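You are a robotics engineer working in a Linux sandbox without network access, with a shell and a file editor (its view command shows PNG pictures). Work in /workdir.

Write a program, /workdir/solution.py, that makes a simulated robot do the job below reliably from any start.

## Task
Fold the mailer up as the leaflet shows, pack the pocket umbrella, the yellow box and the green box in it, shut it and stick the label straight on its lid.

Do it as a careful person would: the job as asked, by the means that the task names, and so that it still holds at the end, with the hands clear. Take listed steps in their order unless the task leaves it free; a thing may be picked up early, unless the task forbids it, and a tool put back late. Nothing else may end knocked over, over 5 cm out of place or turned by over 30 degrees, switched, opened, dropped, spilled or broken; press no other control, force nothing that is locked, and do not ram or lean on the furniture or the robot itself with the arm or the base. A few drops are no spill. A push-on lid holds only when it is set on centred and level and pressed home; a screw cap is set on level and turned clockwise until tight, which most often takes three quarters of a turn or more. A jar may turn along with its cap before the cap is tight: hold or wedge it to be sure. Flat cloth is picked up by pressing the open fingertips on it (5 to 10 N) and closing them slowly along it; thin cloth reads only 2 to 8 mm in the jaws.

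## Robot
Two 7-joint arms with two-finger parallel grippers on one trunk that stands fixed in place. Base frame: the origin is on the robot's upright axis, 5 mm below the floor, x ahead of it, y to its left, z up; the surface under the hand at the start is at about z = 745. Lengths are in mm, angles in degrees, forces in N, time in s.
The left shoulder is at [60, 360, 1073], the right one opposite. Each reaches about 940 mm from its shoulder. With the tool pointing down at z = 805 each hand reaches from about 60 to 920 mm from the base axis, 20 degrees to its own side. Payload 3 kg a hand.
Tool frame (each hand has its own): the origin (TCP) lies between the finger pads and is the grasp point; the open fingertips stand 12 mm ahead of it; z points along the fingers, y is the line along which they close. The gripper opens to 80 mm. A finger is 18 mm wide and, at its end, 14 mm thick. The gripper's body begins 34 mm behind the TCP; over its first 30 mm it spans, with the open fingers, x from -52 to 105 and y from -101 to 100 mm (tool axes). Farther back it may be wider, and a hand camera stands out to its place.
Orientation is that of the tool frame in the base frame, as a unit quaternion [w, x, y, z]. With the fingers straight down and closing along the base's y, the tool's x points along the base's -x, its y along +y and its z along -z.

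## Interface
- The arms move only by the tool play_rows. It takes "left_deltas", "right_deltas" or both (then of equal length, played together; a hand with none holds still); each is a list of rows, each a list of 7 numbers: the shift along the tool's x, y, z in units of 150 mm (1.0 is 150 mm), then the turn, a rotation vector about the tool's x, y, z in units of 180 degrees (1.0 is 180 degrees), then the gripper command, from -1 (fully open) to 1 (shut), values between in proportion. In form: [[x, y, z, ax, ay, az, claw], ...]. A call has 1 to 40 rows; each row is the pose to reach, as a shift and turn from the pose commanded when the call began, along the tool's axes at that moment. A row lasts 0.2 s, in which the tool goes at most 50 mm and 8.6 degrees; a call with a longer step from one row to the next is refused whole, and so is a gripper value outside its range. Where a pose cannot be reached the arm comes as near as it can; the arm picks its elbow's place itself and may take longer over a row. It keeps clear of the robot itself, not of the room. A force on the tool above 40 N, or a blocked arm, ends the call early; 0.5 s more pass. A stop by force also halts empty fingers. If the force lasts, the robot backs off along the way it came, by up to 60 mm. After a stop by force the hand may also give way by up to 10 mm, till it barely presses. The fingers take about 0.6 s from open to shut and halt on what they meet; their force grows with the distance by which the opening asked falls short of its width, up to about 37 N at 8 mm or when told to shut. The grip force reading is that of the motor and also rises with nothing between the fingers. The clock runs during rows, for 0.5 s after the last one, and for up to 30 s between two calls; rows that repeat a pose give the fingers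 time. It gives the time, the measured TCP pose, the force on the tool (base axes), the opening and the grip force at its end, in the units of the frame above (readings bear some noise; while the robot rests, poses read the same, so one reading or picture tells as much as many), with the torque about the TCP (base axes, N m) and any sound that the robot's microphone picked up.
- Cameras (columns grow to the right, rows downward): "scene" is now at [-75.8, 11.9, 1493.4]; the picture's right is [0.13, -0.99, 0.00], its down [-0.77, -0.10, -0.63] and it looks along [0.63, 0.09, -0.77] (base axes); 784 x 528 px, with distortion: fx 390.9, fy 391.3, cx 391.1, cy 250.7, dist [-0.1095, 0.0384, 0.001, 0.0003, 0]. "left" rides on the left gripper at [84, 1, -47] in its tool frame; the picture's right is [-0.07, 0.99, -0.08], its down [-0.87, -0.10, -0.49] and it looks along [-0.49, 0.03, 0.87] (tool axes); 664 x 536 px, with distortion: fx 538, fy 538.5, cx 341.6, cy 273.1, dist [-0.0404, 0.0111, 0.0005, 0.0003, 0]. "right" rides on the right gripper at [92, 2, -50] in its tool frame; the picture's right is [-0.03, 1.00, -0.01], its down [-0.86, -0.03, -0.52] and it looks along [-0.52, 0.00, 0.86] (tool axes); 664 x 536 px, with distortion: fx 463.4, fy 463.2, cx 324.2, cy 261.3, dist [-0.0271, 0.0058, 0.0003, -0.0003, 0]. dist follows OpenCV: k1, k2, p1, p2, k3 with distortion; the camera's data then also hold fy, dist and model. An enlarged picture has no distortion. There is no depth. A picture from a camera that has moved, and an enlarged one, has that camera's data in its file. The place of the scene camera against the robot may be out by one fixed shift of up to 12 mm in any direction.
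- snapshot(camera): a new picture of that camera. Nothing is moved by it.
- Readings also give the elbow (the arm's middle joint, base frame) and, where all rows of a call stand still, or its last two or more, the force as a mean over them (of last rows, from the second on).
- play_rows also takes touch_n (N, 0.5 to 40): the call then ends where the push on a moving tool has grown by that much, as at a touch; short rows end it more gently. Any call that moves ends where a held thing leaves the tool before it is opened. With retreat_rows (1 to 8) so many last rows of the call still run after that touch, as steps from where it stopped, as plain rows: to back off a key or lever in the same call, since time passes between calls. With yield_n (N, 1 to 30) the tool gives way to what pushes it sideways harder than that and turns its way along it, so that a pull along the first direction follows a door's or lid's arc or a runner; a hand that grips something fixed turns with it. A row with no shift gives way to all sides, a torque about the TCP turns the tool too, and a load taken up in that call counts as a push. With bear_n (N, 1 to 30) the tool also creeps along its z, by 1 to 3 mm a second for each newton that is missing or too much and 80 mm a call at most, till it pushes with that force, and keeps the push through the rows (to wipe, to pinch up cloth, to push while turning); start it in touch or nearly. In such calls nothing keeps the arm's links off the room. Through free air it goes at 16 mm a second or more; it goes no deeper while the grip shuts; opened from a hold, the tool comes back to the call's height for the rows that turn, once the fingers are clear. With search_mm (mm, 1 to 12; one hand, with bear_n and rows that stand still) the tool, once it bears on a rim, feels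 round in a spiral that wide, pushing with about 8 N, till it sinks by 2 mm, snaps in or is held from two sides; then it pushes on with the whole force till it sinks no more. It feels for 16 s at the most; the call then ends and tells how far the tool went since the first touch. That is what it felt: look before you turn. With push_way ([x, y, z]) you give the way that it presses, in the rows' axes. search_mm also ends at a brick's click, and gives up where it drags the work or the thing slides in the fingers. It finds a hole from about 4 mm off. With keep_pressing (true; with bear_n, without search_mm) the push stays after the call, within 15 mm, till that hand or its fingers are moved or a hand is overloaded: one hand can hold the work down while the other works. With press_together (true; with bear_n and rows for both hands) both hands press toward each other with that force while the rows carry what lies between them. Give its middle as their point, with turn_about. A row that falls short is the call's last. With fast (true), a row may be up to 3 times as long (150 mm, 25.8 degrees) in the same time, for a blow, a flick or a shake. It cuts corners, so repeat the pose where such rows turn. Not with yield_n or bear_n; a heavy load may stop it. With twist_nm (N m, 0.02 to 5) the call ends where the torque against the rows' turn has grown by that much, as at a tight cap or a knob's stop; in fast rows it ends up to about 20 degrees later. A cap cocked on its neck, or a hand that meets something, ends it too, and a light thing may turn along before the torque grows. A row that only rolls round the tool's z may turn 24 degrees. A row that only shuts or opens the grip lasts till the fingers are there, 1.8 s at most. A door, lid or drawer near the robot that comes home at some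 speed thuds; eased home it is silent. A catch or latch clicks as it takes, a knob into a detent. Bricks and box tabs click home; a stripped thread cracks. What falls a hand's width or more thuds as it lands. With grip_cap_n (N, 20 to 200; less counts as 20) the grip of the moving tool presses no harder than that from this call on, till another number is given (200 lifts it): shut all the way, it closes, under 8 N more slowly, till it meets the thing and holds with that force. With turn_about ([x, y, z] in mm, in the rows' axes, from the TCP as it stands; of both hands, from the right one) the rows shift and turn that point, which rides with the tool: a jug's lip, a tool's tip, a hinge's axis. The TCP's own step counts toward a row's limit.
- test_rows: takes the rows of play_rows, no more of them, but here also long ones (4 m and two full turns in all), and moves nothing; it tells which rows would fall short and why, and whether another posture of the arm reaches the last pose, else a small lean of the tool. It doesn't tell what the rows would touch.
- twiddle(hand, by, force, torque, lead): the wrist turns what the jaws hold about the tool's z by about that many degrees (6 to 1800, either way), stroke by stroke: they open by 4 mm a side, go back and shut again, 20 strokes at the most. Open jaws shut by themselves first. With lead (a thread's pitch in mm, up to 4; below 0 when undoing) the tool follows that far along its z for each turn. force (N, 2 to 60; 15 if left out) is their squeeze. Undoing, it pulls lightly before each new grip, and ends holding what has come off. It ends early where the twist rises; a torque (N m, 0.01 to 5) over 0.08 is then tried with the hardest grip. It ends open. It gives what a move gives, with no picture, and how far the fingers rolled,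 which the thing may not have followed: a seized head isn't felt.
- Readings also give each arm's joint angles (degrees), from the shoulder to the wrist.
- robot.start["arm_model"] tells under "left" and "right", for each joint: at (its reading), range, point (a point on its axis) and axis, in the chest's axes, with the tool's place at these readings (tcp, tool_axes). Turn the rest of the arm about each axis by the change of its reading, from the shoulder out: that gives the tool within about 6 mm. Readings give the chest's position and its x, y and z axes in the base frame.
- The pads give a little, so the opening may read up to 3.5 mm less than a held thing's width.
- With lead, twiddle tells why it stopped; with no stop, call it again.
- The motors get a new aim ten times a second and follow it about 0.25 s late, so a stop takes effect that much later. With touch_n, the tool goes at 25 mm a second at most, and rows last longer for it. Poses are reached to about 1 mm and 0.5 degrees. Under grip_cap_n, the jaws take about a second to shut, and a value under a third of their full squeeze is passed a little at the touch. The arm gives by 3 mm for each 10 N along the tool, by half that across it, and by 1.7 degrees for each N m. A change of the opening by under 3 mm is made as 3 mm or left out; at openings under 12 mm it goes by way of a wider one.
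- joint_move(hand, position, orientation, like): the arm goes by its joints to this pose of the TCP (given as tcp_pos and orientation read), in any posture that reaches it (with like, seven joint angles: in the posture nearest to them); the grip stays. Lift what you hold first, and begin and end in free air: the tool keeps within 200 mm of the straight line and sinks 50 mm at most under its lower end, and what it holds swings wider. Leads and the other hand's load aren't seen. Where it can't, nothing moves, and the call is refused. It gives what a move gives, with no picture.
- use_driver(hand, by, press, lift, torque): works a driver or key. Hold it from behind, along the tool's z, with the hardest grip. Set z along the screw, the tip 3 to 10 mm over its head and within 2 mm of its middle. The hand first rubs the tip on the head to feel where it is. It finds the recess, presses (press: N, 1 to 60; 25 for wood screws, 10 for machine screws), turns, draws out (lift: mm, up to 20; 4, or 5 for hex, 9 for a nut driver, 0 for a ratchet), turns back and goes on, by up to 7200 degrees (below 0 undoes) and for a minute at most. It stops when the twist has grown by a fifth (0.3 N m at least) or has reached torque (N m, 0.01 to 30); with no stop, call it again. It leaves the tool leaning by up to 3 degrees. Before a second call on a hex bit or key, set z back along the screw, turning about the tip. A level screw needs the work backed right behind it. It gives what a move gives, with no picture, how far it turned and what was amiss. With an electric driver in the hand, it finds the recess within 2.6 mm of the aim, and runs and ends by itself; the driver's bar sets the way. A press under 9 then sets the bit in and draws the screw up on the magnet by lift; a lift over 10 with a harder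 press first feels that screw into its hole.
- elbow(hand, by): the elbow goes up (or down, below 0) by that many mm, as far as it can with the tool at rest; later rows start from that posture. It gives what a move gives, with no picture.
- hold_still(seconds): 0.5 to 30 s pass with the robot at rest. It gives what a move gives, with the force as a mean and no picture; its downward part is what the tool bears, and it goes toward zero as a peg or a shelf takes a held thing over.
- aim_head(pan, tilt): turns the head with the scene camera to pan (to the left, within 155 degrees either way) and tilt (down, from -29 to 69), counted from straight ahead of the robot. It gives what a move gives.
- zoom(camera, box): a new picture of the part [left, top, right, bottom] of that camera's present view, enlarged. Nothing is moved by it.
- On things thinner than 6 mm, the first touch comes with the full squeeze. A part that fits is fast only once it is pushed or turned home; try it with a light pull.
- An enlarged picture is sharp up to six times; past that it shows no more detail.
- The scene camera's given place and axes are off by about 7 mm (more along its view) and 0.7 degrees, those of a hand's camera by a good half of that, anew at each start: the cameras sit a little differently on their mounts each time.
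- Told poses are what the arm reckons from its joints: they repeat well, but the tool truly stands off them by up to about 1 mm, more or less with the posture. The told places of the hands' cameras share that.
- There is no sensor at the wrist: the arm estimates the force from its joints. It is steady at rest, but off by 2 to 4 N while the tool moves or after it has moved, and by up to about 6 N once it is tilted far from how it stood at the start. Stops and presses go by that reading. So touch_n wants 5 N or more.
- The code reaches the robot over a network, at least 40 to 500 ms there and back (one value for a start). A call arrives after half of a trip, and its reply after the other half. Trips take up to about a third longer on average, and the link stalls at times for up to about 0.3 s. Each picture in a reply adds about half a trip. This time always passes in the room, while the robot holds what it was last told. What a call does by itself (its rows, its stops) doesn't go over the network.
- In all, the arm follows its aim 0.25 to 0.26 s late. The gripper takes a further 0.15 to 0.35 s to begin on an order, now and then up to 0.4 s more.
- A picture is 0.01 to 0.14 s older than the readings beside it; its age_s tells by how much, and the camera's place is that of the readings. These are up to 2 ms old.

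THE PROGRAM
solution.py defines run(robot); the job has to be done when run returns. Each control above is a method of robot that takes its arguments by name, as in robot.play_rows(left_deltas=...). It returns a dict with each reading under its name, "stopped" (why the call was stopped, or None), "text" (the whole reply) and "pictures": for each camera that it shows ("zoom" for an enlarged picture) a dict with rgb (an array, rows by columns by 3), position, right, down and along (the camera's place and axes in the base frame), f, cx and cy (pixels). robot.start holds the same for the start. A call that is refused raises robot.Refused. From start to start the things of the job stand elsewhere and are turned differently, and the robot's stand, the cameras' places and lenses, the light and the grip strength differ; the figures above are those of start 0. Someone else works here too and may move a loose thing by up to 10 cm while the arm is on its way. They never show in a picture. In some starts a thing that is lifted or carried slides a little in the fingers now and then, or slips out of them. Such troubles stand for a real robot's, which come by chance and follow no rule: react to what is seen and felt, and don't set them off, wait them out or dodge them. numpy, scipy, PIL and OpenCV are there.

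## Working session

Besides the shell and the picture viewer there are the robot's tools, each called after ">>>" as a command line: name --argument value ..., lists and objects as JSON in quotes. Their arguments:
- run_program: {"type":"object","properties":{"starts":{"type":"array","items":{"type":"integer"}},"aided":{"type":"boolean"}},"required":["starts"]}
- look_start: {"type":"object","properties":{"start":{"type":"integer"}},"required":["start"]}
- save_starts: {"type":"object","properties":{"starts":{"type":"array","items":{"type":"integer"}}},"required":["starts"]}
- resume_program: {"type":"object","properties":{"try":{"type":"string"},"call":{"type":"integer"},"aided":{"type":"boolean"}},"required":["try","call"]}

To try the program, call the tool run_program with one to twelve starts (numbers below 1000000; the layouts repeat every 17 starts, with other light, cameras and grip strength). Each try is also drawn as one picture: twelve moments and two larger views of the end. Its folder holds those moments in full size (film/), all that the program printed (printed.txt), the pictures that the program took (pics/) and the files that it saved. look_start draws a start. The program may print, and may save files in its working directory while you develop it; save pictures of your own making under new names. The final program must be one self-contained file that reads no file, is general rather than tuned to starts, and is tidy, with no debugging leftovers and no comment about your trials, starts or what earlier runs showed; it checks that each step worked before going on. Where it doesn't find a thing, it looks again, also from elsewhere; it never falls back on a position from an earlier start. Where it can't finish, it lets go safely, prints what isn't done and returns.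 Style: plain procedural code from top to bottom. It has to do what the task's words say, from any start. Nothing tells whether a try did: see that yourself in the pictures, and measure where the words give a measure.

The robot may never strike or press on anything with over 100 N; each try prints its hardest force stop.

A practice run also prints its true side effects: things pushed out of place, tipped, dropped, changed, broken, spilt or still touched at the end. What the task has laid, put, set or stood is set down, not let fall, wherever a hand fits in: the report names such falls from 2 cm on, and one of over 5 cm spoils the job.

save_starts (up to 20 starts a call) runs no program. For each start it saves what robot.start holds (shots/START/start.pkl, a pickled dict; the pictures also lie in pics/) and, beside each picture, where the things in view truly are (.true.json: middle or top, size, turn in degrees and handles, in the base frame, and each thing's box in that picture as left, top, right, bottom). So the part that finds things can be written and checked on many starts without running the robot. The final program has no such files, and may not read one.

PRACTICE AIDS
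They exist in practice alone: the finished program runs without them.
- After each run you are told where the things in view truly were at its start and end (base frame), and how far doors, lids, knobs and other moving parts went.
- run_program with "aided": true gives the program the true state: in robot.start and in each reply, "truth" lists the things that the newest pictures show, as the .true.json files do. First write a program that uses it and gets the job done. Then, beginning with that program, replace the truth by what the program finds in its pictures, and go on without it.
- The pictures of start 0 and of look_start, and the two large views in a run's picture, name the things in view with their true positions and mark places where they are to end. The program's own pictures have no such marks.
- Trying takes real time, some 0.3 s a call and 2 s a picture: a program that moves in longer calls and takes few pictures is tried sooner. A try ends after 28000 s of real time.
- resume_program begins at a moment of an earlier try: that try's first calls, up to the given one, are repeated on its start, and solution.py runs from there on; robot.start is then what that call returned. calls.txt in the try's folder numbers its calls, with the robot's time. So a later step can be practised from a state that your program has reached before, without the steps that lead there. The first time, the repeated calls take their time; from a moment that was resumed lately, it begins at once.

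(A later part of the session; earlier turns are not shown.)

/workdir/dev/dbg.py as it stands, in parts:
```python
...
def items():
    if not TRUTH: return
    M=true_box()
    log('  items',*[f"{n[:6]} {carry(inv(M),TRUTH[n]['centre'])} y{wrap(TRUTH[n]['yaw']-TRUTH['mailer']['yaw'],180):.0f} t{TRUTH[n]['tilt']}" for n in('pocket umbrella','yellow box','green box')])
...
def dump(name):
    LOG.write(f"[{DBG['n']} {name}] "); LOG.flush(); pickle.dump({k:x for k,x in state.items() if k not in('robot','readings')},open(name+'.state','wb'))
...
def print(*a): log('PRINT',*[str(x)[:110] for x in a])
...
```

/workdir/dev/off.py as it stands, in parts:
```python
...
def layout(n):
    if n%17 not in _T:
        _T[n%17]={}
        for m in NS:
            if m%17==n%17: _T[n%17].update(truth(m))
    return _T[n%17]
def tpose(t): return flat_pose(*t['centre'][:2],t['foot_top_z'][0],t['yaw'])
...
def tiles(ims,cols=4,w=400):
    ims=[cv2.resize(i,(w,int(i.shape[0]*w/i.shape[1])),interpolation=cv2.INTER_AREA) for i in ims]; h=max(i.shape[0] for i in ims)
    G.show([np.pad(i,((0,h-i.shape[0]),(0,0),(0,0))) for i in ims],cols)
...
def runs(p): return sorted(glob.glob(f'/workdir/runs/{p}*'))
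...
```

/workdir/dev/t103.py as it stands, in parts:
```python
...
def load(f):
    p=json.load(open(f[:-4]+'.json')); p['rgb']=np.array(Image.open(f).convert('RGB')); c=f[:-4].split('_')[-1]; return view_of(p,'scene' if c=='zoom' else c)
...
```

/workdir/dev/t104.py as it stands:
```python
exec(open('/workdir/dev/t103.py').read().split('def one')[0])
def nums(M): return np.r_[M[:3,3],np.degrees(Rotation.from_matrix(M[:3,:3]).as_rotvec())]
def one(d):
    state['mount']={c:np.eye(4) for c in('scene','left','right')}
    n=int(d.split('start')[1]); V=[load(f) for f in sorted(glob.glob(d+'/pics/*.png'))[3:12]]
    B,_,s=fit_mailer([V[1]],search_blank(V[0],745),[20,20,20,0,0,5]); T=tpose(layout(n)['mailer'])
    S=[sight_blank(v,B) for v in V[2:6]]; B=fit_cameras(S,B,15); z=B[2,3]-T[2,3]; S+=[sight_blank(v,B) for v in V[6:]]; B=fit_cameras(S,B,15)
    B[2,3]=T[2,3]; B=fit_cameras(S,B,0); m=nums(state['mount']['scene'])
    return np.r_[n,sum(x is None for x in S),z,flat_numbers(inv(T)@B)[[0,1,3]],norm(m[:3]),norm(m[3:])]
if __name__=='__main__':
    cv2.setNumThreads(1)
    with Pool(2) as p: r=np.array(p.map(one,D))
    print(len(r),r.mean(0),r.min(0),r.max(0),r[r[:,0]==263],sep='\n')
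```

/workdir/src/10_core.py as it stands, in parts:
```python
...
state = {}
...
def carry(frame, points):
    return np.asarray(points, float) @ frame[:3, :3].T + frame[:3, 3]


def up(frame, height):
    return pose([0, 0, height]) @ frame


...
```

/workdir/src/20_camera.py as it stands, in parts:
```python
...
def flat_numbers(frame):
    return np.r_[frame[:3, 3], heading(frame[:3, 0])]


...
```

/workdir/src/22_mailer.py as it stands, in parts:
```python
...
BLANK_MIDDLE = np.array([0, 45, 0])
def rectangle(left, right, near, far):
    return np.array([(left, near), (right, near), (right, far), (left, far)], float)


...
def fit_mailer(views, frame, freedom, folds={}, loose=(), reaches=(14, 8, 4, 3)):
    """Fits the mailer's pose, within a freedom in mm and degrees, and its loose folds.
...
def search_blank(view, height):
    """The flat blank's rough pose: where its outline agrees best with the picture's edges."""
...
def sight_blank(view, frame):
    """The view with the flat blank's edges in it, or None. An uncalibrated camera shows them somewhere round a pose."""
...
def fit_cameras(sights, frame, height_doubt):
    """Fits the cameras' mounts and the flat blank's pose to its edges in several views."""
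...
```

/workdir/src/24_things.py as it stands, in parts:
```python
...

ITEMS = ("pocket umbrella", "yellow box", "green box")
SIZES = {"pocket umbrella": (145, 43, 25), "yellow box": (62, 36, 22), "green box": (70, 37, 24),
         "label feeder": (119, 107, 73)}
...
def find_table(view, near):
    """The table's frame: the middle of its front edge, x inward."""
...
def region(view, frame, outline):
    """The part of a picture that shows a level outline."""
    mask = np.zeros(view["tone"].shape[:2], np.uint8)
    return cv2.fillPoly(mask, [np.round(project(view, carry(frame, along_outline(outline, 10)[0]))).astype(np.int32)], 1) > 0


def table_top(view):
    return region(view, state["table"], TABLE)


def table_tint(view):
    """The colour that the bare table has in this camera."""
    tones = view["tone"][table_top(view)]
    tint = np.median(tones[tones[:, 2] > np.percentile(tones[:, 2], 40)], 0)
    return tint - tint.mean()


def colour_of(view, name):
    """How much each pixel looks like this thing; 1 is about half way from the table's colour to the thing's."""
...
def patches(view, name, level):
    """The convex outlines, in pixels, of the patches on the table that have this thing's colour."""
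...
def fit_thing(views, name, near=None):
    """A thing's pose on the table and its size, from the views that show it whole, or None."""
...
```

View /workdir/pics/v.png

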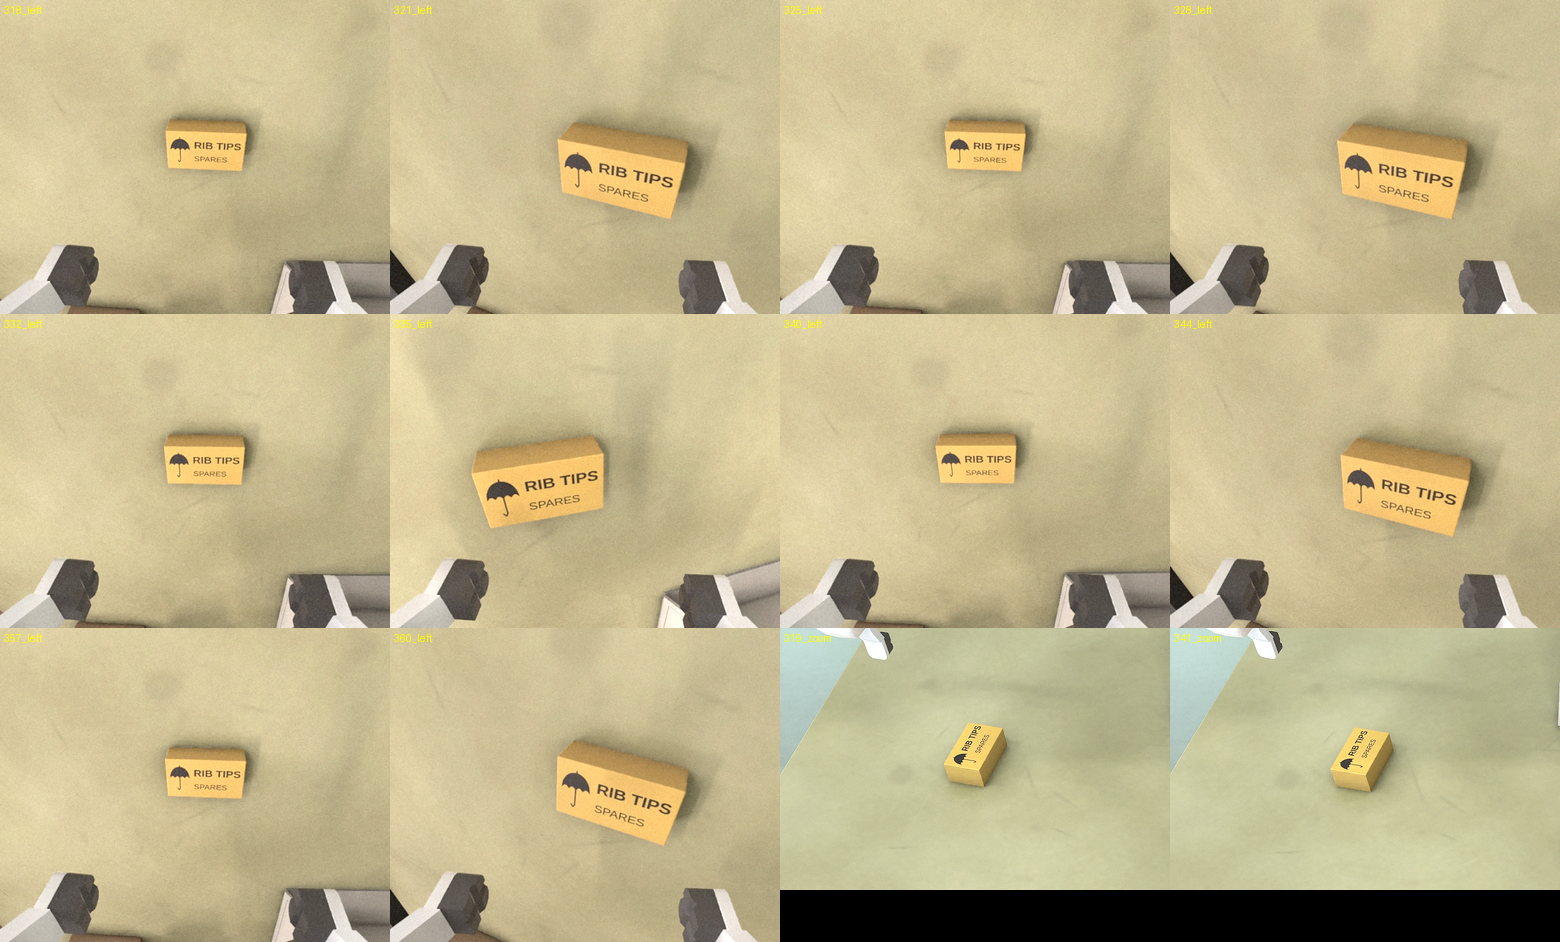

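```bash
cd /workdir; cat > dev/t105.py <<'E'
exec(open('/workdir/dev/t103.py').read().split('def one')[0])
def prep(d):
    f=d+'/cal.pkl'.replace('/','/../../dev/cal_'+os.path.basename(d)+'_')
    f='/workdir/dev/cal_'+os.path.basename(d)+'.pkl'
    if os.path.exists(f): state.update(pickle.load(open(f,'rb'))); return
    state.pop('tint',None); state['mount']={c:np.eye(4) for c in('scene','left','right')}
    n=int(d.split('start')[1]); P=sorted(glob.glob(d+'/pics/*.png')); V=[load(f) for f in P[3:12]]
    B,_,s=fit_mailer([V[1]],search_blank(V[0],745),[20,20,20,0,0,5]); T=tpose(layout(n)['mailer'])
    S=[sight_blank(v,B) for v in V[2:]]; B=fit_cameras(S,T,0)
    W={v['camera']:v for v in map(load,P[12:15])}; state['table']=find_table(W['scene'],carry(B,BLANK_MIDDLE)); state['tint']={c:table_tint(v) for c,v in W.items()}
    pickle.dump({k:state[k] for k in('mount','table','tint')},open(f,'wb'))
if __name__=='__main__':
    d=runs('157_start262')[0]; prep(d); print(state['tint']); ims=[]
    for nm in('318_left','321_left','319_zoom','314_scene'):
        v=load(f'{d}/pics/{nm}.png'); c=colour_of(v,'yellow box'); im=cv2.applyColorMap((np.clip(c/2,0,1)*255).astype('u1'),cv2.COLORMAP_JET)[...,::-1].copy()
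        for lv,col in((1,(255,255,255)),(.8,(0,0,0))): cv2.polylines(im,patches(v,'yellow box',lv),True,col,1)
        ims.append(im); f=fit_thing([v],'yellow box'); print(nm,np.sort(c[table_top(v)])[[-100,-3000]],f and (flat_numbers(f[0]),f[1]),state['debug'] and state['debug'][0])
    tiles(ims,4,390)
E
python3 dev/t105.py
```

```text
{'scene': array([ 0.1 ,  0.08, -0.19], dtype=float32), 'left': array([ 0.15,  0.07, -0.22], dtype=float32), 'right': array([ 0.13,  0.09, -0.22], dtype=float32)}
318_left [1.12 0.85] (array([728.74, 443.07, 746.  , 175.71]), array([63.32, 32.12, 21.75])) 0.34642370189676364
321_left [1.04 0.86] None 1.1557875277814311
319_zoom [1.57 1.02] (array([728.19, 442.76, 746.  ,  -5.19]), array([62.26, 37.12, 21.86])) 0.15652938672352842
314_scene [1.06 0.08] (array([732.51, 444.67, 746.  ,  -4.75]), array([60.92, 35.3 , 15.77])) 0.6992061309706029
```

View /workdir/pics/v.png

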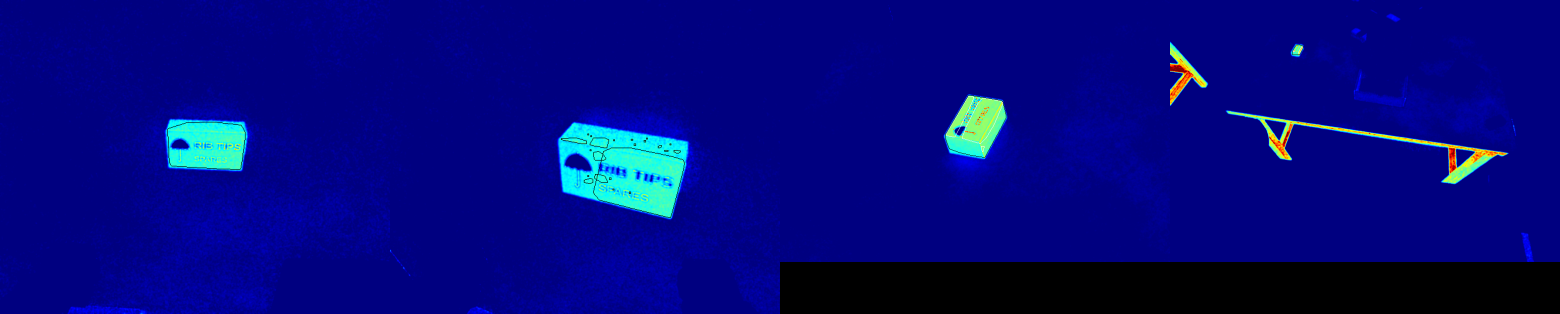

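```bash
cd /workdir && cat > dev/t106.py <<'E'
exec(open('/workdir/dev/t105.py').read().split("if __name__")[0])
def val(v,name,P,size):
    c=colour_of(v,name); m=region(v,up(P,size[2]*(.7 if name[0]=='p' else 1)),rectangle(-size[0]*.38,size[0]*.38,-size[1]*.3,size[1]*.3))
    return np.percentile(c[m],70) if m.sum()>20 else np.nan
def one(d):
    prep(d); n=int(d.split('start')[1]); P=sorted(glob.glob(d+'/pics/*.png')); v=load(P[12]); L=layout(n); o=[n]
    o+=[state['tint']['scene']@[.5,.5,-1]]
    for name in SIZES: o.append(val(v,name,tpose(L[name]),SIZES[name]))
    o.append(val(v,'yellow box',tpose(L['mailer']),(200,120,3))); o.append(val(load(P[7]),'yellow box',tpose(L['mailer']),(200,120,3)))
    H={name:[] for name in ITEMS}
    for f in P[15:-3]:
        if f.endswith(('left.png','right.png')):
            h=load(f); hh,w=h['tone'].shape[:2]
            for name in ITEMS:
                if table_top(h).any():
                    c=colour_of(h,name)[hh//2-60:hh//2+60,w//2-70:w//2+70]; x=np.percentile(c,85)
                    if x>.7: H[name].append(x)
    return np.r_[o,[min(H[k],default=np.nan) for k in ITEMS]]
if __name__=='__main__':
    cv2.setNumThreads(1)
    with Pool(2) as p: r=np.array(p.map(one,D))
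    np.save('dev/contrast.npy',r)
    print('n tableY | scene umb yel grn feed | card scene,hand | hand umb yel grn'); print(np.nanmean(r,0),np.nanstd(r,0),np.nanmin(r,0),np.nanmax(r,0),sep='\n')
    print(r[np.argsort(r[:,3])][:7]); print(r[np.argsort(-r[:,6])][:4]); print(r[np.argsort(r[:,4])][:3]); print(r[np.argsort(r[:,5])][:3]); print(np.corrcoef(r[:,[1,3,6]].T)); print(np.polyfit(r[:,6],r[:,3],1),np.sort(r[:,3]-r[:,6])[:6])
E
OMP_NUM_THREADS=1 python3 dev/t106.py
```

```text
n tableY | scene umb yel grn feed | card scene,hand | hand umb yel grn
[223.02   0.19   2.44   1.98   1.91   1.79   0.29   0.31   1.04   1.74   1.83]
[52.21  0.07  0.24  0.65  0.22  0.14  0.12  0.12  0.39  0.5   0.27]
[56.    0.05  1.98 -0.21  1.44  1.47  0.01  0.02  0.7   0.79  0.99]
[267.     0.34   3.15   3.49   2.34   2.11   0.53   0.6    2.81   3.39   2.44]
[[232.     0.07   2.81  -0.21   1.86   1.92   0.28   0.28   1.05    nan   1.85]
 [266.     0.16   2.63   0.74   1.96   1.74   0.21   0.21   0.81   2.14   1.81]
 [262.     0.28   2.49   1.09   1.44   1.86   0.01   0.02   0.73   0.79   1.26]
 [257.     0.14   2.48   1.26   1.48   2.05   0.47   0.53   1.01   0.92   1.52]
 [140.     0.3    1.98   1.36   1.68   1.76   0.22   0.25   2.81   1.02    nan]
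 [246.     0.14   2.33   1.39   1.65   1.73   0.23   0.24   0.78   1.34   0.99]
 [256.     0.16   2.31   1.46   1.76   1.69   0.4    0.47   1.21   1.45    nan]]
[[235.     0.13   2.26   2.14   1.95   1.81   0.53   0.6    0.83   2.17   1.85]
 [257.     0.14   2.48   1.26   1.48   2.05   0.47   0.53   1.01   0.92   1.52]
 [253.     0.19   2.61   2.3    1.95   1.73   0.45   0.39   0.7    1.62   1.75]
 [150.     0.19   2.47   2.16   1.69   1.72   0.44   0.4    0.72   1.39   1.65]]
[[262.     0.28   2.49   1.09   1.44   1.86   0.01   0.02   0.73   0.79   1.26]
 [257.     0.14   2.48   1.26   1.48   2.05   0.47   0.53   1.01   0.92   1.52]
 [244.     0.15   2.61   1.5    1.57   1.66   0.31   0.43   1.     1.85   1.78]]
[[247.     0.12   2.02   1.97   2.01   1.47   0.41   0.43   0.92   1.63   1.92]
 [261.     0.14   2.43   2.01   2.     1.55   0.26   0.4    0.8    2.44   2.22]
 [260.     0.15   2.25   1.93   1.87   1.61   0.42   0.41   1.02   1.45   1.88]]
[[ 1.    0.22 -0.4 ]
 [ 0.22  1.    0.26]
 [-0.4   0.26  1.  ]]
[1.48 1.55] [-0.49  0.53  0.79  1.05  1.08  1.14]
```

```bash
cd /workdir && cat src/24_things.py && cat dev/final
```

```text
# ---------------------------------------------------------------- seeing the table and what stands on it

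ITEMS = ("pocket umbrella", "yellow box", "green box")
SIZES = {"pocket umbrella": (145, 43, 25), "yellow box": (62, 36, 22), "green box": (70, 37, 24),
         "label feeder": (119, 107, 73)}
LABEL = rectangle(-30, 30, -45, 45)
TABLE = rectangle(4, 590, -595, 595)


def find_table(view, near):
    """The table's frame: the middle of its front edge, x inward."""
    def falls(turn):
        image, seen = from_above(view, view["tone"][..., 2].copy(), flat_pose(*near, turn), xs, ys)
        return [np.clip(slope, -0.3, 0.3) * seen for slope in np.gradient(blurred(image, 0.7))]

    xs, ys = np.arange(-450, 300, 2.0), np.arange(-900, 900, 2.0)
    turn = max(np.arange(-20, 20, 0.5), key=lambda turn: falls(turn)[0][:, 200:700].sum(1).max())
    inward, leftward = falls(turn)
    front = inward[:, 200:700].sum(1).argmax()
    ends = np.mean(np.clip(blurred(leftward, 1.5), -0.03, 0.03)[front + 5:front + 220], 0)
    return flat_pose(*near, turn) @ pose([xs[front], ys[np.argmax(ends[:300] - ends[600:]) + 300], 0])


def region(view, frame, outline):
    """The part of a picture that shows a level outline."""
    mask = np.zeros(view["tone"].shape[:2], np.uint8)
    return cv2.fillPoly(mask, [np.round(project(view, carry(frame, along_outline(outline, 10)[0]))).astype(np.int32)], 1) > 0


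def table_top(view):
    return region(view, state["table"], TABLE)


def table_tint(view):
    """The colour that the bare table has in this camera."""
    tones = view["tone"][table_top(view)]
    tint = np.median(tones[tones[:, 2] > np.percentile(tones[:, 2], 40)], 0)
    return tint - tint.mean()


def colour_of(view, name):
    """How much each pixel looks like this thing; 1 is about half way from the table's colour to the thing's."""
    red, green, blue = np.moveaxis(blurred(view["tone"], 0.8) - state["tint"][view["camera"]], 2, 0)
    if name == "yellow box":
        return ((red + green) / 2 - blue) / 0.52
    if name == "green box":
        return (green - red) / 0.29 * (green > blue - 0.05)
    return (blue - red + 0.6 * (np.percentile(green[table_top(view)], 70) - green)) / 0.5


def patches(view, name, level):
    """The convex outlines, in pixels, of the patches on the table that have this thing's colour."""
    top = table_top(view)
    if not top.any():
        return []
    coloured = cv2.morphologyEx(((colour_of(view, name) > level) & top).astype(np.uint8), cv2.MORPH_OPEN, np.ones((3, 3)))
    joined = cv2.morphologyEx(coloured, cv2.MORPH_CLOSE, np.ones((5, 5)))
    contours = cv2.findContours(joined, cv2.RETR_EXTERNAL, cv2.CHAIN_APPROX_SIMPLE)[0]
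    return [cv2.convexHull(contour)[:, 0] for contour in contours]


def blob_of(view, name, level, near):
    """The patch that has this thing's size as well, or None."""
    blobs = []
    for hull in patches(view, name, level):
        middle = on_level(view, hull.mean(0), state["table"][2, 3])[0]
        model = project(view, middle + solid(name, SIZES[name])).astype(np.float32)
        ratio = (cv2.contourArea(hull) + 1) / (cv2.contourArea(cv2.convexHull(model)) + 1)
        if 0.5 < ratio < 1.8 and in_picture(view, hull).all() and (near is None or norm(middle - near) < 150):
            blobs.append((abs(np.log(ratio)), hull))
    return min(blobs, key=lambda blob: blob[0])[1] if blobs else None


def lies_there(view, name):
    """Whether a close picture, which may hold only part of an item, shows it where it is thought to lie."""
    place, (length, width, height) = state["things"][name]
    inset = along_outline(rectangle(8 - length / 2, length / 2 - 8, 13 - width / 2, width / 2 - 13), 4)[0] + height * Z
    pixels = project(view, carry(place, inset))
    pixels = pixels[in_picture(view, pixels, 6)].tolist()
    return any(sum(cv2.pointPolygonTest(hull, pixel, False) > 0 for pixel in pixels) >= 0.9 * len(pixels)
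               for hull in patches(view, name, 0.8))


def solid(name, size):
    """Points whose convex hull is the thing."""
    section = [(-1, -1), (-1, 1), (1, -1), (1, 1)]
    if name == "pocket umbrella":
        section = [(y * across, z * high) for y, z in section for across, high in ((1, 0.3), (0.8, 0.8), (0.3, 1))]
    return np.array([(x, y, z + 1) for x in (-1, 1) for y, z in section]) * size / 2


def fit_solid(name, sights):
    """Fits a thing's place, turn and size to its outlines in some views."""
    size, height = np.array(SIZES[name]), state["table"][2, 3]
    ways = np.array([cos(np.arange(0, 360, 7.5)), sin(np.arange(0, 360, 7.5))])

    def errors(numbers):
        points = carry(flat_pose(*numbers[:2], height, numbers[2]), solid(name, numbers[3:]))
        return np.concatenate([((project(view, points) @ ways).max(0) - (hull @ ways).max(0) - 0.7)
                               * norm(points[0] - view["pose"][:3, 3]) / view["focal"][0] for view, hull in sights]
                              + [50 * (numbers[3:] / size - 1)])

    middle = on_level(sights[0][0], sights[0][1].mean(0), height + size[2] / 2)[0]
    return min((least_squares(errors, np.r_[middle[:2], turn, size], loss="soft_l1", max_nfev=20)
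                for turn in range(0, 180, 45)), key=lambda fit: fit.cost)


def fit_thing(views, name, near=None):
    """A thing's pose on the table and its size, from the views that show it whole, or None."""
    found = []
    for level in (1, 0.8, 1.25):
        sights = [(view, hull) for view in views for hull in [blob_of(view, name, level, near)] if hull is not None]
        if sights:
            fit = fit_solid(name, sights)
            found.append((max(np.std(fit.fun) / 3.5, *abs(fit.x[3:] / SIZES[name] - 1) / [0.25, 0.35, 0.45]), *fit.x))
            if min(found)[0] < 0.5:
                break
    state["debug"] = min(found) if found else None
    if not found or min(found)[0] > 1:
        return None
    _, x, y, turn, *size = min(found)
    return flat_pose(x, y, state["table"][2, 3], turn), np.array(size)


def contents(view):
    """The items that show in the tray's opening, each with how far to the right it lies."""
    rim = up(state["box"], WALL)
    opening, found = region(view, rim, rectangle(-93, 93, -58, 58)), {}
    card = np.percentile(colour_of(view, "yellow box")[opening], 70)
    for name, level, share in zip(ITEMS, (1.3, card + 0.65, 0.9), (0.12, 0.02, 0.02)):
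        pixels = np.argwhere(opening & (colour_of(view, name) > level))[:, ::-1]
        if len(pixels) > share * opening.sum():
            found[name] = carry(inv(rim), on_level(view, pixels.mean(0), rim[2, 3]))[0, 0]
    return found


def fit_label(views, frame, freedom):
    """Fits the label's pose to its edges against what it lies on. Also gives the share of them that fit."""
    def errors(numbers):
        trial = frame @ flat_pose(*numbers * freedom)
        return np.concatenate([misfit(view, carry(trial, points), normals @ trial[:3, :3].T, pixels)[falls > 0.15]
                               for view, (pixels, falls) in zip(views, edges)])

    points, normals = along_outline(LABEL, 3, 2)
    images = [cv2.morphologyEx(blurred(view["tone"][..., 2], 0.6), cv2.MORPH_CLOSE, np.ones((7, 7))) for view in views]
    numbers = np.zeros(4)
    for reach in (12, 6, 3):
        trial = frame @ flat_pose(*numbers * freedom)
        edges = [find_edges(view, image, carry(trial, points), normals @ trial[:3, :3].T, reach)
                 for view, image in zip(views, images)]
        numbers = least_squares(lambda trial: np.r_[errors(trial), trial], numbers, loss="cauchy", f_scale=reach / 4).x
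    return frame @ flat_pose(*numbers * freedom), np.sum(abs(errors(numbers)) < 1) / (len(points) * len(views))


def label_on_feeder(views, feeder):
    """The label's pose: its free end, toward -y, stands out over the feeder's front."""
    tops = [feeder[0] @ flat_pose(0, 0, SIZES["label feeder"][2] + 1.5, turn) for turn in range(0, 360, 90)]
    image = brightness(views[0])
    top = max(tops, key=lambda top: from_above(views[0], image, top, np.arange(-20, 21), np.arange(-45, -10))[0].mean())
    return fit_label(views, top @ pose(-43 * Y), [10, 10, len(views) - 1, 5])
#!/usr/bin/env python3
import glob,re
t=''.join(open(f).read() for f in sorted(glob.glob('/workdir/src/*.py')))
t=''.join(l for l in t.splitlines(True) if not re.match(r'\s*(see|log|keep|items|check_pinch|check_item|check_box|check_label|brief)\(|\s*state\["debug"\]',l))
t=re.sub(r'\n( +)else:\n(?!\1 )','\n',t)
open('/workdir/solution.py','w').write(t); compile(t,'solution.py','exec')
```

```bash
cd /workdir && cat dev/t103.py dev/t105.py dev/t106.py; wc -l src/* solution.py
```

```text
exec(open('/workdir/dev/off.py').read())
import json
from multiprocessing import Pool
np.set_printoptions(precision=2,suppress=True,linewidth=200)
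def load(f):
    p=json.load(open(f[:-4]+'.json')); p['rgb']=np.array(Image.open(f).convert('RGB')); c=f[:-4].split('_')[-1]; return view_of(p,'scene' if c=='zoom' else c)
D=runs('145')+runs('147')+runs('149')+runs('157')+runs('126')
def one(d):
    P=sorted(glob.glob(d+'/pics/*.png'))[3:12]; V=[load(f) for f in P]
    assert [v['camera'][0] for v in V]==list('ssslllrrr'),d
    B,_,s=fit_mailer([V[1]],search_blank(V[0],745),[20,20,20,0,0,5]); good=[]; bad=[0]; Ps=[]
    for k,v in enumerate(V[2:]):
        o=[]
        for sh in(0*X,45*np.array([cos(k*100),sin(k*100),0])):
            with suppress(Trouble): o.append(fit_mailer([v],pose(sh)@B,[15,15,15,1,1,3],reaches=(25,14,8,4)))
        good.append(o[0][2]); Ps.append(o[0][0][:3,3])
        if len(o)>1 and gap(o[0][0],o[1][0])[0]>4: bad.append(o[1][2])
    return np.r_[int(d.split('start')[1]),good,max(bad),len(bad)-1,Ps[0]-np.median(Ps[1:],0)]
if __name__=='__main__':
    cv2.setNumThreads(1)
    with Pool(2) as p: r=np.array(p.map(one,D))
    print(len(r),r.mean(0),r.min(0),r.max(0),sep='\n'); print(r[np.argsort(r[:,1:8].min(1))][:6]); print(np.sort(r[:,8])[-10:])
exec(open('/workdir/dev/t103.py').read().split('def one')[0])
def prep(d):
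    f=d+'/cal.pkl'.replace('/','/../../dev/cal_'+os.path.basename(d)+'_')
    f='/workdir/dev/cal_'+os.path.basename(d)+'.pkl'
    if os.path.exists(f): state.update(pickle.load(open(f,'rb'))); return
    state.pop('tint',None); state['mount']={c:np.eye(4) for c in('scene','left','right')}
    n=int(d.split('start')[1]); P=sorted(glob.glob(d+'/pics/*.png')); V=[load(f) for f in P[3:12]]
    B,_,s=fit_mailer([V[1]],search_blank(V[0],745),[20,20,20,0,0,5]); T=tpose(layout(n)['mailer'])
    S=[sight_blank(v,B) for v in V[2:]]; B=fit_cameras(S,T,0)
    W={v['camera']:v for v in map(load,P[12:15])}; state['table']=find_table(W['scene'],carry(B,BLANK_MIDDLE)); state['tint']={c:table_tint(v) for c,v in W.items()}
    pickle.dump({k:state[k] for k in('mount','table','tint')},open(f,'wb'))
if __name__=='__main__':
    d=runs('157_start262')[0]; prep(d); print(state['tint']); ims=[]
    for nm in('318_left','321_left','319_zoom','314_scene'):
        v=load(f'{d}/pics/{nm}.png'); c=colour_of(v,'yellow box'); im=cv2.applyColorMap((np.clip(c/2,0,1)*255).astype('u1'),cv2.COLORMAP_JET)[...,::-1].copy()
        for lv,col in((1,(255,255,255)),(.8,(0,0,0))): cv2.polylines(im,patches(v,'yellow box',lv),True,col,1)
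        ims.append(im); f=fit_thing([v],'yellow box'); print(nm,np.sort(c[table_top(v)])[[-100,-3000]],f and (flat_numbers(f[0]),f[1]),state['debug'] and state['debug'][0])
    tiles(ims,4,390)
exec(open('/workdir/dev/t105.py').read().split("if __name__")[0])
def val(v,name,P,size):
    c=colour_of(v,name); m=region(v,up(P,size[2]*(.7 if name[0]=='p' else 1)),rectangle(-size[0]*.38,size[0]*.38,-size[1]*.3,size[1]*.3))
    return np.percentile(c[m],70) if m.sum()>20 else np.nan
def one(d):
    prep(d); n=int(d.split('start')[1]); P=sorted(glob.glob(d+'/pics/*.png')); v=load(P[12]); L=layout(n); o=[n]
    o+=[state['tint']['scene']@[.5,.5,-1]]
    for name in SIZES: o.append(val(v,name,tpose(L[name]),SIZES[name]))
    o.append(val(v,'yellow box',tpose(L['mailer']),(200,120,3))); o.append(val(load(P[7]),'yellow box',tpose(L['mailer']),(200,120,3)))
    H={name:[] for name in ITEMS}
    for f in P[15:-3]:
        if f.endswith(('left.png','right.png')):
            h=load(f); hh,w=h['tone'].shape[:2]
            for name in ITEMS:
                if table_top(h).any():
                    c=colour_of(h,name)[hh//2-60:hh//2+60,w//2-70:w//2+70]; x=np.percentile(c,85)
                    if x>.7: H[name].append(x)
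    return np.r_[o,[min(H[k],default=np.nan) for k in ITEMS]]
if __name__=='__main__':
    cv2.setNumThreads(1)
    with Pool(2) as p: r=np.array(p.map(one,D))
    np.save('dev/contrast.npy',r)
    print('n tableY | scene umb yel grn feed | card scene,hand | hand umb yel grn'); print(np.nanmean(r,0),np.nanstd(r,0),np.nanmin(r,0),np.nanmax(r,0),sep='\n')
    print(r[np.argsort(r[:,3])][:7]); print(r[np.argsort(-r[:,6])][:4]); print(r[np.argsort(r[:,4])][:3]); print(r[np.argsort(r[:,5])][:3]); print(np.corrcoef(r[:,[1,3,6]].T)); print(np.polyfit(r[:,6],r[:,3],1),np.sort(r[:,3]-r[:,6])[:6])
   266 src/10_core.py
   120 src/20_camera.py
   156 src/22_mailer.py
   162 src/24_things.py
   117 src/30_survey.py
   117 src/35_room.py
   181 src/40_start.py
   286 src/50_fold.py
    79 src/60_pack.py
   136 src/70_shut.py
    97 src/80_label.py
    31 src/90_job.py
  1697 solution.py
  3445 total
```

```bash
cd /workdir && cat src/10_core.py src/20_camera.py
```

```text
import re
from contextlib import suppress
from itertools import product

import cv2
import numpy as np
from numpy.linalg import inv, norm
from scipy.ndimage import gaussian_filter1d
from scipy.optimize import least_squares
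from scipy.spatial.transform import Rotation

X, Y, Z = np.eye(3)
HANDS = ("left", "right")
SIDE = {"left": -1, "right": 1}
OTHER = {"left": "right", "right": "left"}
SHOULDER = {"left": np.array([60, 360, 1073]), "right": np.array([60, -360, 1073])}
SLIPPED = "held thing left"

state = {}


class Trouble(Exception):
    """A step did not work."""


# ---------------------------------------------------------------- poses

def sin(degrees):
    return np.sin(np.radians(degrees))


def cos(degrees):
    return np.cos(np.radians(degrees))


def wrap(degrees, period=360):
    return (degrees + period / 2) % period - period / 2


def unit(vector):
    return np.asarray(vector, float) / norm(vector)


def heading(vector):
    return np.degrees(np.arctan2(vector[1], vector[0]))


def rot(axis, degrees):
    return Rotation.from_rotvec(unit(axis) * np.radians(degrees)).as_matrix()


def axes(z, x):
    """The rotation with this z axis and the x axis nearest to x."""
    z = unit(z)
    x = unit(x - z * np.dot(x, z))
    return np.column_stack([x, np.cross(z, x), z])


def pose(position, rotation=np.eye(3)):
    result = np.eye(4)
    result[:3, :3], result[:3, 3] = rotation, position
    return result


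def about(point, axis, degrees):
    """The motion that turns about a line."""
    turn = rot(axis, degrees)
    return pose(point - turn @ point, turn)


def carry(frame, points):
    return np.asarray(points, float) @ frame[:3, :3].T + frame[:3, 3]


def up(frame, height):
    return pose([0, 0, height]) @ frame


def back(frame, distance):
    """A tool pose drawn back along its fingers."""
    return frame @ pose([0, 0, -distance])


def tip(rotation, place, y=0, x=0, z=12):
    """The tool pose that puts the tool's point (x, y, z) at a place."""
    return pose(place - rotation @ [x, y, z], rotation)


def between(first, second, part):
    turn = Rotation.from_matrix(first[:3, :3].T @ second[:3, :3]).as_rotvec()
    return pose(first[:3, 3] * (1 - part) + second[:3, 3] * part,
                first[:3, :3] @ Rotation.from_rotvec(turn * part).as_matrix())


def gap(first, second):
    """Distance and angle between two poses."""
    turn = Rotation.from_matrix(first[:3, :3].T @ second[:3, :3])
    return np.array([norm(first[:3, 3] - second[:3, 3]), np.degrees(turn.magnitude())])


# ---------------------------------------------------------------- moving the arms

def reading(hand, name):
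    return np.array(state["readings"][f"{hand}_{name}"], float)


def measured(hand):
    w, x, y, z = reading(hand, "orientation")
    return pose(reading(hand, "tcp_pos"), Rotation.from_quat([x, y, z, w]).as_matrix())


def aim(hand):
    """The pose that the hand was last told."""
    return state["aim"][hand]


def begin(robot):
    state.update(robot=robot, clicks=0, readings=robot.hold_still(seconds=0.5), table=pose(745 * Z), things={},
                 folded=False, mount={camera: np.eye(4) for camera in ("scene", *HANDS)})
    state["aim"] = {hand: measured(hand) for hand in HANDS}
    state["opening"] = {hand: float(reading(hand, "grip_width")) for hand in HANDS}


def spread_rows(paths, step, turn):
    """Cuts the hands' waypoints into rows of (pose, opening) that keep in step."""
    rows = {hand: [(aim(hand), state["opening"][hand])] for hand in paths}
    for index in range(max(map(len, paths.values()))):
        legs = {}
        for hand, path in paths.items():
            goal = path[min(index, len(path) - 1)]
            legs[hand] = rows[hand][-1] + (goal if isinstance(goal, tuple) else (goal, rows[hand][-1][1]))
        count = int(max(max(gap(leg[0], leg[2]) / [step, turn]) for leg in legs.values()) * 0.999) + 1
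        for hand, (start, was, goal, opening) in legs.items():
            rows[hand] += [(between(start, goal, part), was + (opening - was) * part)
                           for part in np.arange(1, count + 1) / count]
    return {hand: found[1:] + found[-1:] for hand, found in rows.items()}


def go(paths, step=30, turn=6, **options):
    """Moves hands through waypoints: poses or (pose, opening). Returns why it stopped, or None."""
    rows = spread_rows({hand: path if isinstance(path, list) else [path] for hand, path in paths.items()}, step, turn)
    while any(rows.values()):
        deltas = {}
        for hand in rows:
            moves = [(inv(aim(hand)) @ goal, opening) for goal, opening in rows[hand][:40]]
            deltas[hand + "_deltas"] = [
                np.r_[move[:3, 3] / 150, Rotation.from_matrix(move[:3, :3]).as_rotvec() / np.pi,
                      np.clip(1 - opening / 40, -1, 1)].tolist() for move, opening in moves]
        reply = state["readings"] = state["robot"].play_rows(**deltas, **options)
        state["clicks"] += reply["text"].count("click")
        stop_row = re.search(r"row (\d+)", reply["stopped"] or "")
        played = int(stop_row[1]) if stop_row else 40
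        for hand in rows:
            state["aim"][hand], state["opening"][hand] = rows[hand][:played][-1]
            rows[hand] = rows[hand][played:]
        if reply["stopped"]:
            state["unplayed"] = {hand: [(aim(hand), state["opening"][hand])] + rows[hand] for hand in rows}
            state["aim"] = {hand: measured(hand) for hand in HANDS}
            # Card that slides out from between open fingers ends a call as well, and does no harm.
            if SLIPPED not in reply["stopped"] or not all(state["opening"][hand] for hand in rows):
                return reply["stopped"]
            rows = spread_rows(rows, step, turn)
        elif "out of reach" in reply["text"]:
            short = [hand for hand in rows if any(gap(aim(hand), measured(hand)) > [6, 4])]
            state["aim"].update({hand: measured(hand) for hand in short})
            if short:
                return "out of reach"
    return None


def jaws(hand, opening, **options):
    go({hand: (aim(hand), opening)}, **options)
    return float(reading(hand, "grip_width"))


def twist(hand, tool):
    """How far a hand is turned about its fingers from the middle of its range."""
    return wrap(heading(tool[:3, 0]) - heading(tool[:3, 3] - SHOULDER[hand]) - 180 - 45 * SIDE[hand])


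def turn_to(hand, goal):
    """Waypoints to a pose that turn the hand the way its wrist allows."""
    start = aim(hand)
    halfway = between(start, goal, 0.5)
    if abs(twist(hand, goal) - twist(hand, start)) > 120:
        halfway = pose(halfway[:3, 3], leaning(0))
        halfway = pose(halfway[:3, 3], leaning((twist(hand, start) + twist(hand, goal)) / 2 - twist(hand, halfway)))
    return [halfway, goal]


def swing(hand, goal, swivel=0):
    """Takes the arm by its joints to a pose, with its elbow up and its forearm turned by about a swivel."""
    robot, side = state["robot"], SIDE[hand]
    like = [side * heading(goal[:3, 3] - SHOULDER[hand]), 0, 0, 140, swivel, 40, -45 - swivel - side * twist(hand, goal)]
    x, y, z, w = Rotation.from_matrix(goal[:3, :3]).as_quat().tolist()
    try:
        state["readings"] = robot.joint_move(hand=hand, position=goal[:3, 3].tolist(), orientation=[w, x, y, z],
                                             like=[float(angle) for angle in like])
        settle(hand)
    except robot.Refused:
        log('swing refused', hand)
        glide(hand, turn_to(hand, goal), 20)


def raise_elbow(hand):
    state["readings"] = state["robot"].elbow(hand=hand, by=150)


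def bear(hand, force):
    """Presses straight down with this force."""
    for attempt in range(4):
        error = reading(hand, "wrist_force") - [0, 0, force]
        if attempt and max(abs(error)) < 3:
            break
        go({hand: pose(np.clip(error * [0.25, 0.25, 0.3], -6, 6)) @ aim(hand)}, step=2)


def settle(hand):
    """A free hand stands where it was told to."""
    state["aim"][hand] = measured(hand)


def both(paths, step=20, turn=6):
    """Moves hands all the way. Card that catches on the table can stop them, so they try the rest once more, slowly."""
    stopped = go(paths, step, turn)
    if stopped and "force" in stopped:
        stopped = go(state["unplayed"], 4, 2)
    if stopped:
        raise Trouble(f"the {' and '.join(paths)} arm stopped: {stopped}")


def move(hand, path, step=30, turn=6):
    both({hand: path}, step, turn)


def glide(hand, path, step=40):
    """Moves through free air."""
    move(hand, path, step, 8)
    goal = aim(hand)
    if any(gap(goal, measured(hand)) > [2, 1]):
        state["readings"] = state["robot"].hold_still(seconds=0.5)
        settle(hand)
        move(hand, goal)


def leaning(camera, along_x=0, along_y=0):
    """Fingers down, the hand camera toward a heading, the wrist leant toward x and y."""
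    lean = np.hypot(along_x, along_y)
    upright = axes(-Z, [cos(camera), sin(camera), 0])
    return rot([-along_y, along_x, 0], lean) @ upright if lean else upright


def wrist(tool):
    return back(tool, 207)[:3, 3]


def crowding(hand, tool):
    """The level direction from the shoulder to the wrist, and by how much the wrist is too near to rise straight up."""
    outward = (wrist(tool) - SHOULDER[hand]) * [1, 1, 0]
    return unit(outward), max(380 - norm(outward), 0)


def above(hand, tool, height):
    """A pose higher up; close to the shoulder it leans outward, to stay in reach."""
    outward, lack = crowding(hand, tool)
    return pose(tool[:3, 3] + height * Z, rot(np.cross(Z, outward), min(lack / 3.5, height / 3, 30)) @ tool[:3, :3])


# ---------------------------------------------------------------- pictures

def view_of(picture, camera):
    """A picture with its camera's pose, corrected as far as the camera is calibrated."""
    told = pose(picture["position"], axes(picture["along"], np.array(picture["right"], float)))
    distortion = picture.get("dist")
    return {"camera": camera, "told": told, "pose": told @ state["mount"][camera],
            "focal": np.array([picture["f"], picture.get("fy") or picture["f"]]),
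            "centre": np.array([picture["cx"], picture["cy"]]),
            "distortion": np.zeros(5) if distortion is None else np.array(distortion, float),
            "tone": np.log(picture["rgb"].astype(np.float32) + 6)}


def look(camera):
    return view_of(state["robot"].snapshot(camera=camera)["pictures"][camera], camera)


def look_at(place, radius):
    """An enlarged picture of the scene camera."""
    whole = dict(state["scene"], pose=state["scene"]["told"] @ state["mount"]["scene"])
    size = np.array(whole["tone"].shape[1::-1])
    half = np.minimum(whole["focal"] * radius / carry(inv(whole["pose"]), place)[2] * [1.2, 1], size / 2 - 1)
    middle = np.clip(project(whole, place), half, size - 1 - half)
    box = [int(edge) for edge in np.r_[middle - half, middle + half]]
    return view_of(state["robot"].zoom(camera="scene", box=box)["pictures"]["zoom"], "scene")


def project(view, points):
    local = carry(inv(view["pose"]), points)
    x, y = np.moveaxis(np.clip(local[..., :2] / np.maximum(local[..., 2:], 1), -2, 2), -1, 0)
    k1, k2, p1, p2, k3 = view["distortion"]
    square = np.minimum(x * x + y * y, 2.5)
    radial = 1 + square * (k1 + square * (k2 + square * k3))
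    bent = [x * radial + 2 * p1 * x * y + p2 * (square + 2 * x * x), y * radial + 2 * p2 * x * y + p1 * (square + 2 * y * y)]
    return np.stack(bent, -1) * view["focal"] + view["centre"]


def on_level(view, pixels, height):
    """Where the pixels' rays meet a level plane."""
    flat = (np.reshape(pixels, (-1, 1, 2)) - view["centre"]) / view["focal"]
    flat = cv2.undistortPoints(flat, np.eye(3), view["distortion"])[:, 0]
    rays = np.c_[flat, np.ones(len(flat))] @ view["pose"][:3, :3].T
    eye = view["pose"][:3, 3]
    return eye + rays * (height - eye[2]) / np.minimum(rays[:, 2:], -0.01)


def in_picture(view, pixels, border=2):
    return np.all((pixels >= border) & (pixels < np.array(view["tone"].shape[1::-1]) - 1 - border), -1)


def sample(view, image, points):
    """The image's values at a grid of points in space, and whether the picture holds them."""
    pixels = project(view, points).astype(np.float32)
    return cv2.remap(image, pixels, None, cv2.INTER_LINEAR, borderMode=cv2.BORDER_REPLICATE), in_picture(view, pixels)


def blurred(image, width):
    return cv2.GaussianBlur(image, (0, 0), width)


def warmth(view):
    """High on cardboard and low on the table, whatever the light. What is colder still counts as table."""
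    weights = np.float32([1.2, -0.6, -0.6])
    coldest = float(state["tint"][view["camera"]] @ weights) - 0.03 if "tint" in state else -np.inf
    return np.maximum(blurred(view["tone"] @ weights, 0.8), coldest)


def brightness(view):
    return blurred(view["tone"].mean(2), 0.6)


def flat_pose(x, y, z, turn):
    return pose([x, y, z], rot(Z, turn))


def flat_numbers(frame):
    return np.r_[frame[:3, 3], heading(frame[:3, 0])]


def nudge(numbers):
    """A small motion: a shift and a rotation vector in degrees."""
    return pose(numbers[:3], Rotation.from_rotvec(np.radians(numbers[3:])).as_matrix())


def along_outline(corners, spacing, margin=0):
    """Points on an anticlockwise outline, and its outward normals there."""
    corners = np.c_[corners, np.zeros(len(corners))]
    points, normals = [], []
    for first, second in zip(corners, np.roll(corners, -1, 0)):
        length = norm(second - first)
        count = int(round((length - 2 * margin) / spacing))
        for index in range(count):
            points.append(first + unit(second - first) * (length / 2 + spacing * (index - (count - 1) / 2)))
            normals.append(np.cross(unit(second - first), Z))
    return np.array(points), np.array(normals)


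def find_edges(view, image, points, normals, reach):
    """Where the image falls most steeply along each normal: the pixels, and the size of each fall."""
    scale = np.median(norm(project(view, points + normals) - project(view, points), axis=1))
    count = int(2 * reach * scale) + 6
    offsets = np.arange(-count, count + 1) / (2 * scale)
    lines = points[:, None] + offsets[:, None] * normals[:, None]
    aside = np.cross(normals, unit(view["pose"][:3, 3] - points.mean(0)))[:, None] / scale
    values = np.mean([sample(view, image, lines + step * aside)[0] for step in (-2, -1, 0, 1, 2)], 0)
    falls = -gaussian_filter1d(values, 2, axis=1, order=1)[:, 4:-4] * 7
    rows, best = np.arange(len(points)), falls[:, 1:-1].argmax(1) + 1
    before, peak, after = (falls[rows, best + step] for step in (-1, 0, 1))
    shift = np.clip((after - before) / np.maximum(4 * peak - 2 * before - 2 * after, 1e-9), -1, 1)
    pixels = project(view, points + normals * (offsets[best + 4] + shift / (2 * scale))[:, None])
    return pixels, peak * (peak > np.maximum(before, after)) * in_picture(view, pixels, 4)


def misfit(view, points, normals, pixels):
    """How far the pixels lie beyond the points along their normals, in mm."""
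    start = project(view, points)
    outward = project(view, points + normals) - start
    return np.sum((pixels - start) * outward, 1) / np.maximum(np.sum(outward ** 2, 1), 1e-6)
```

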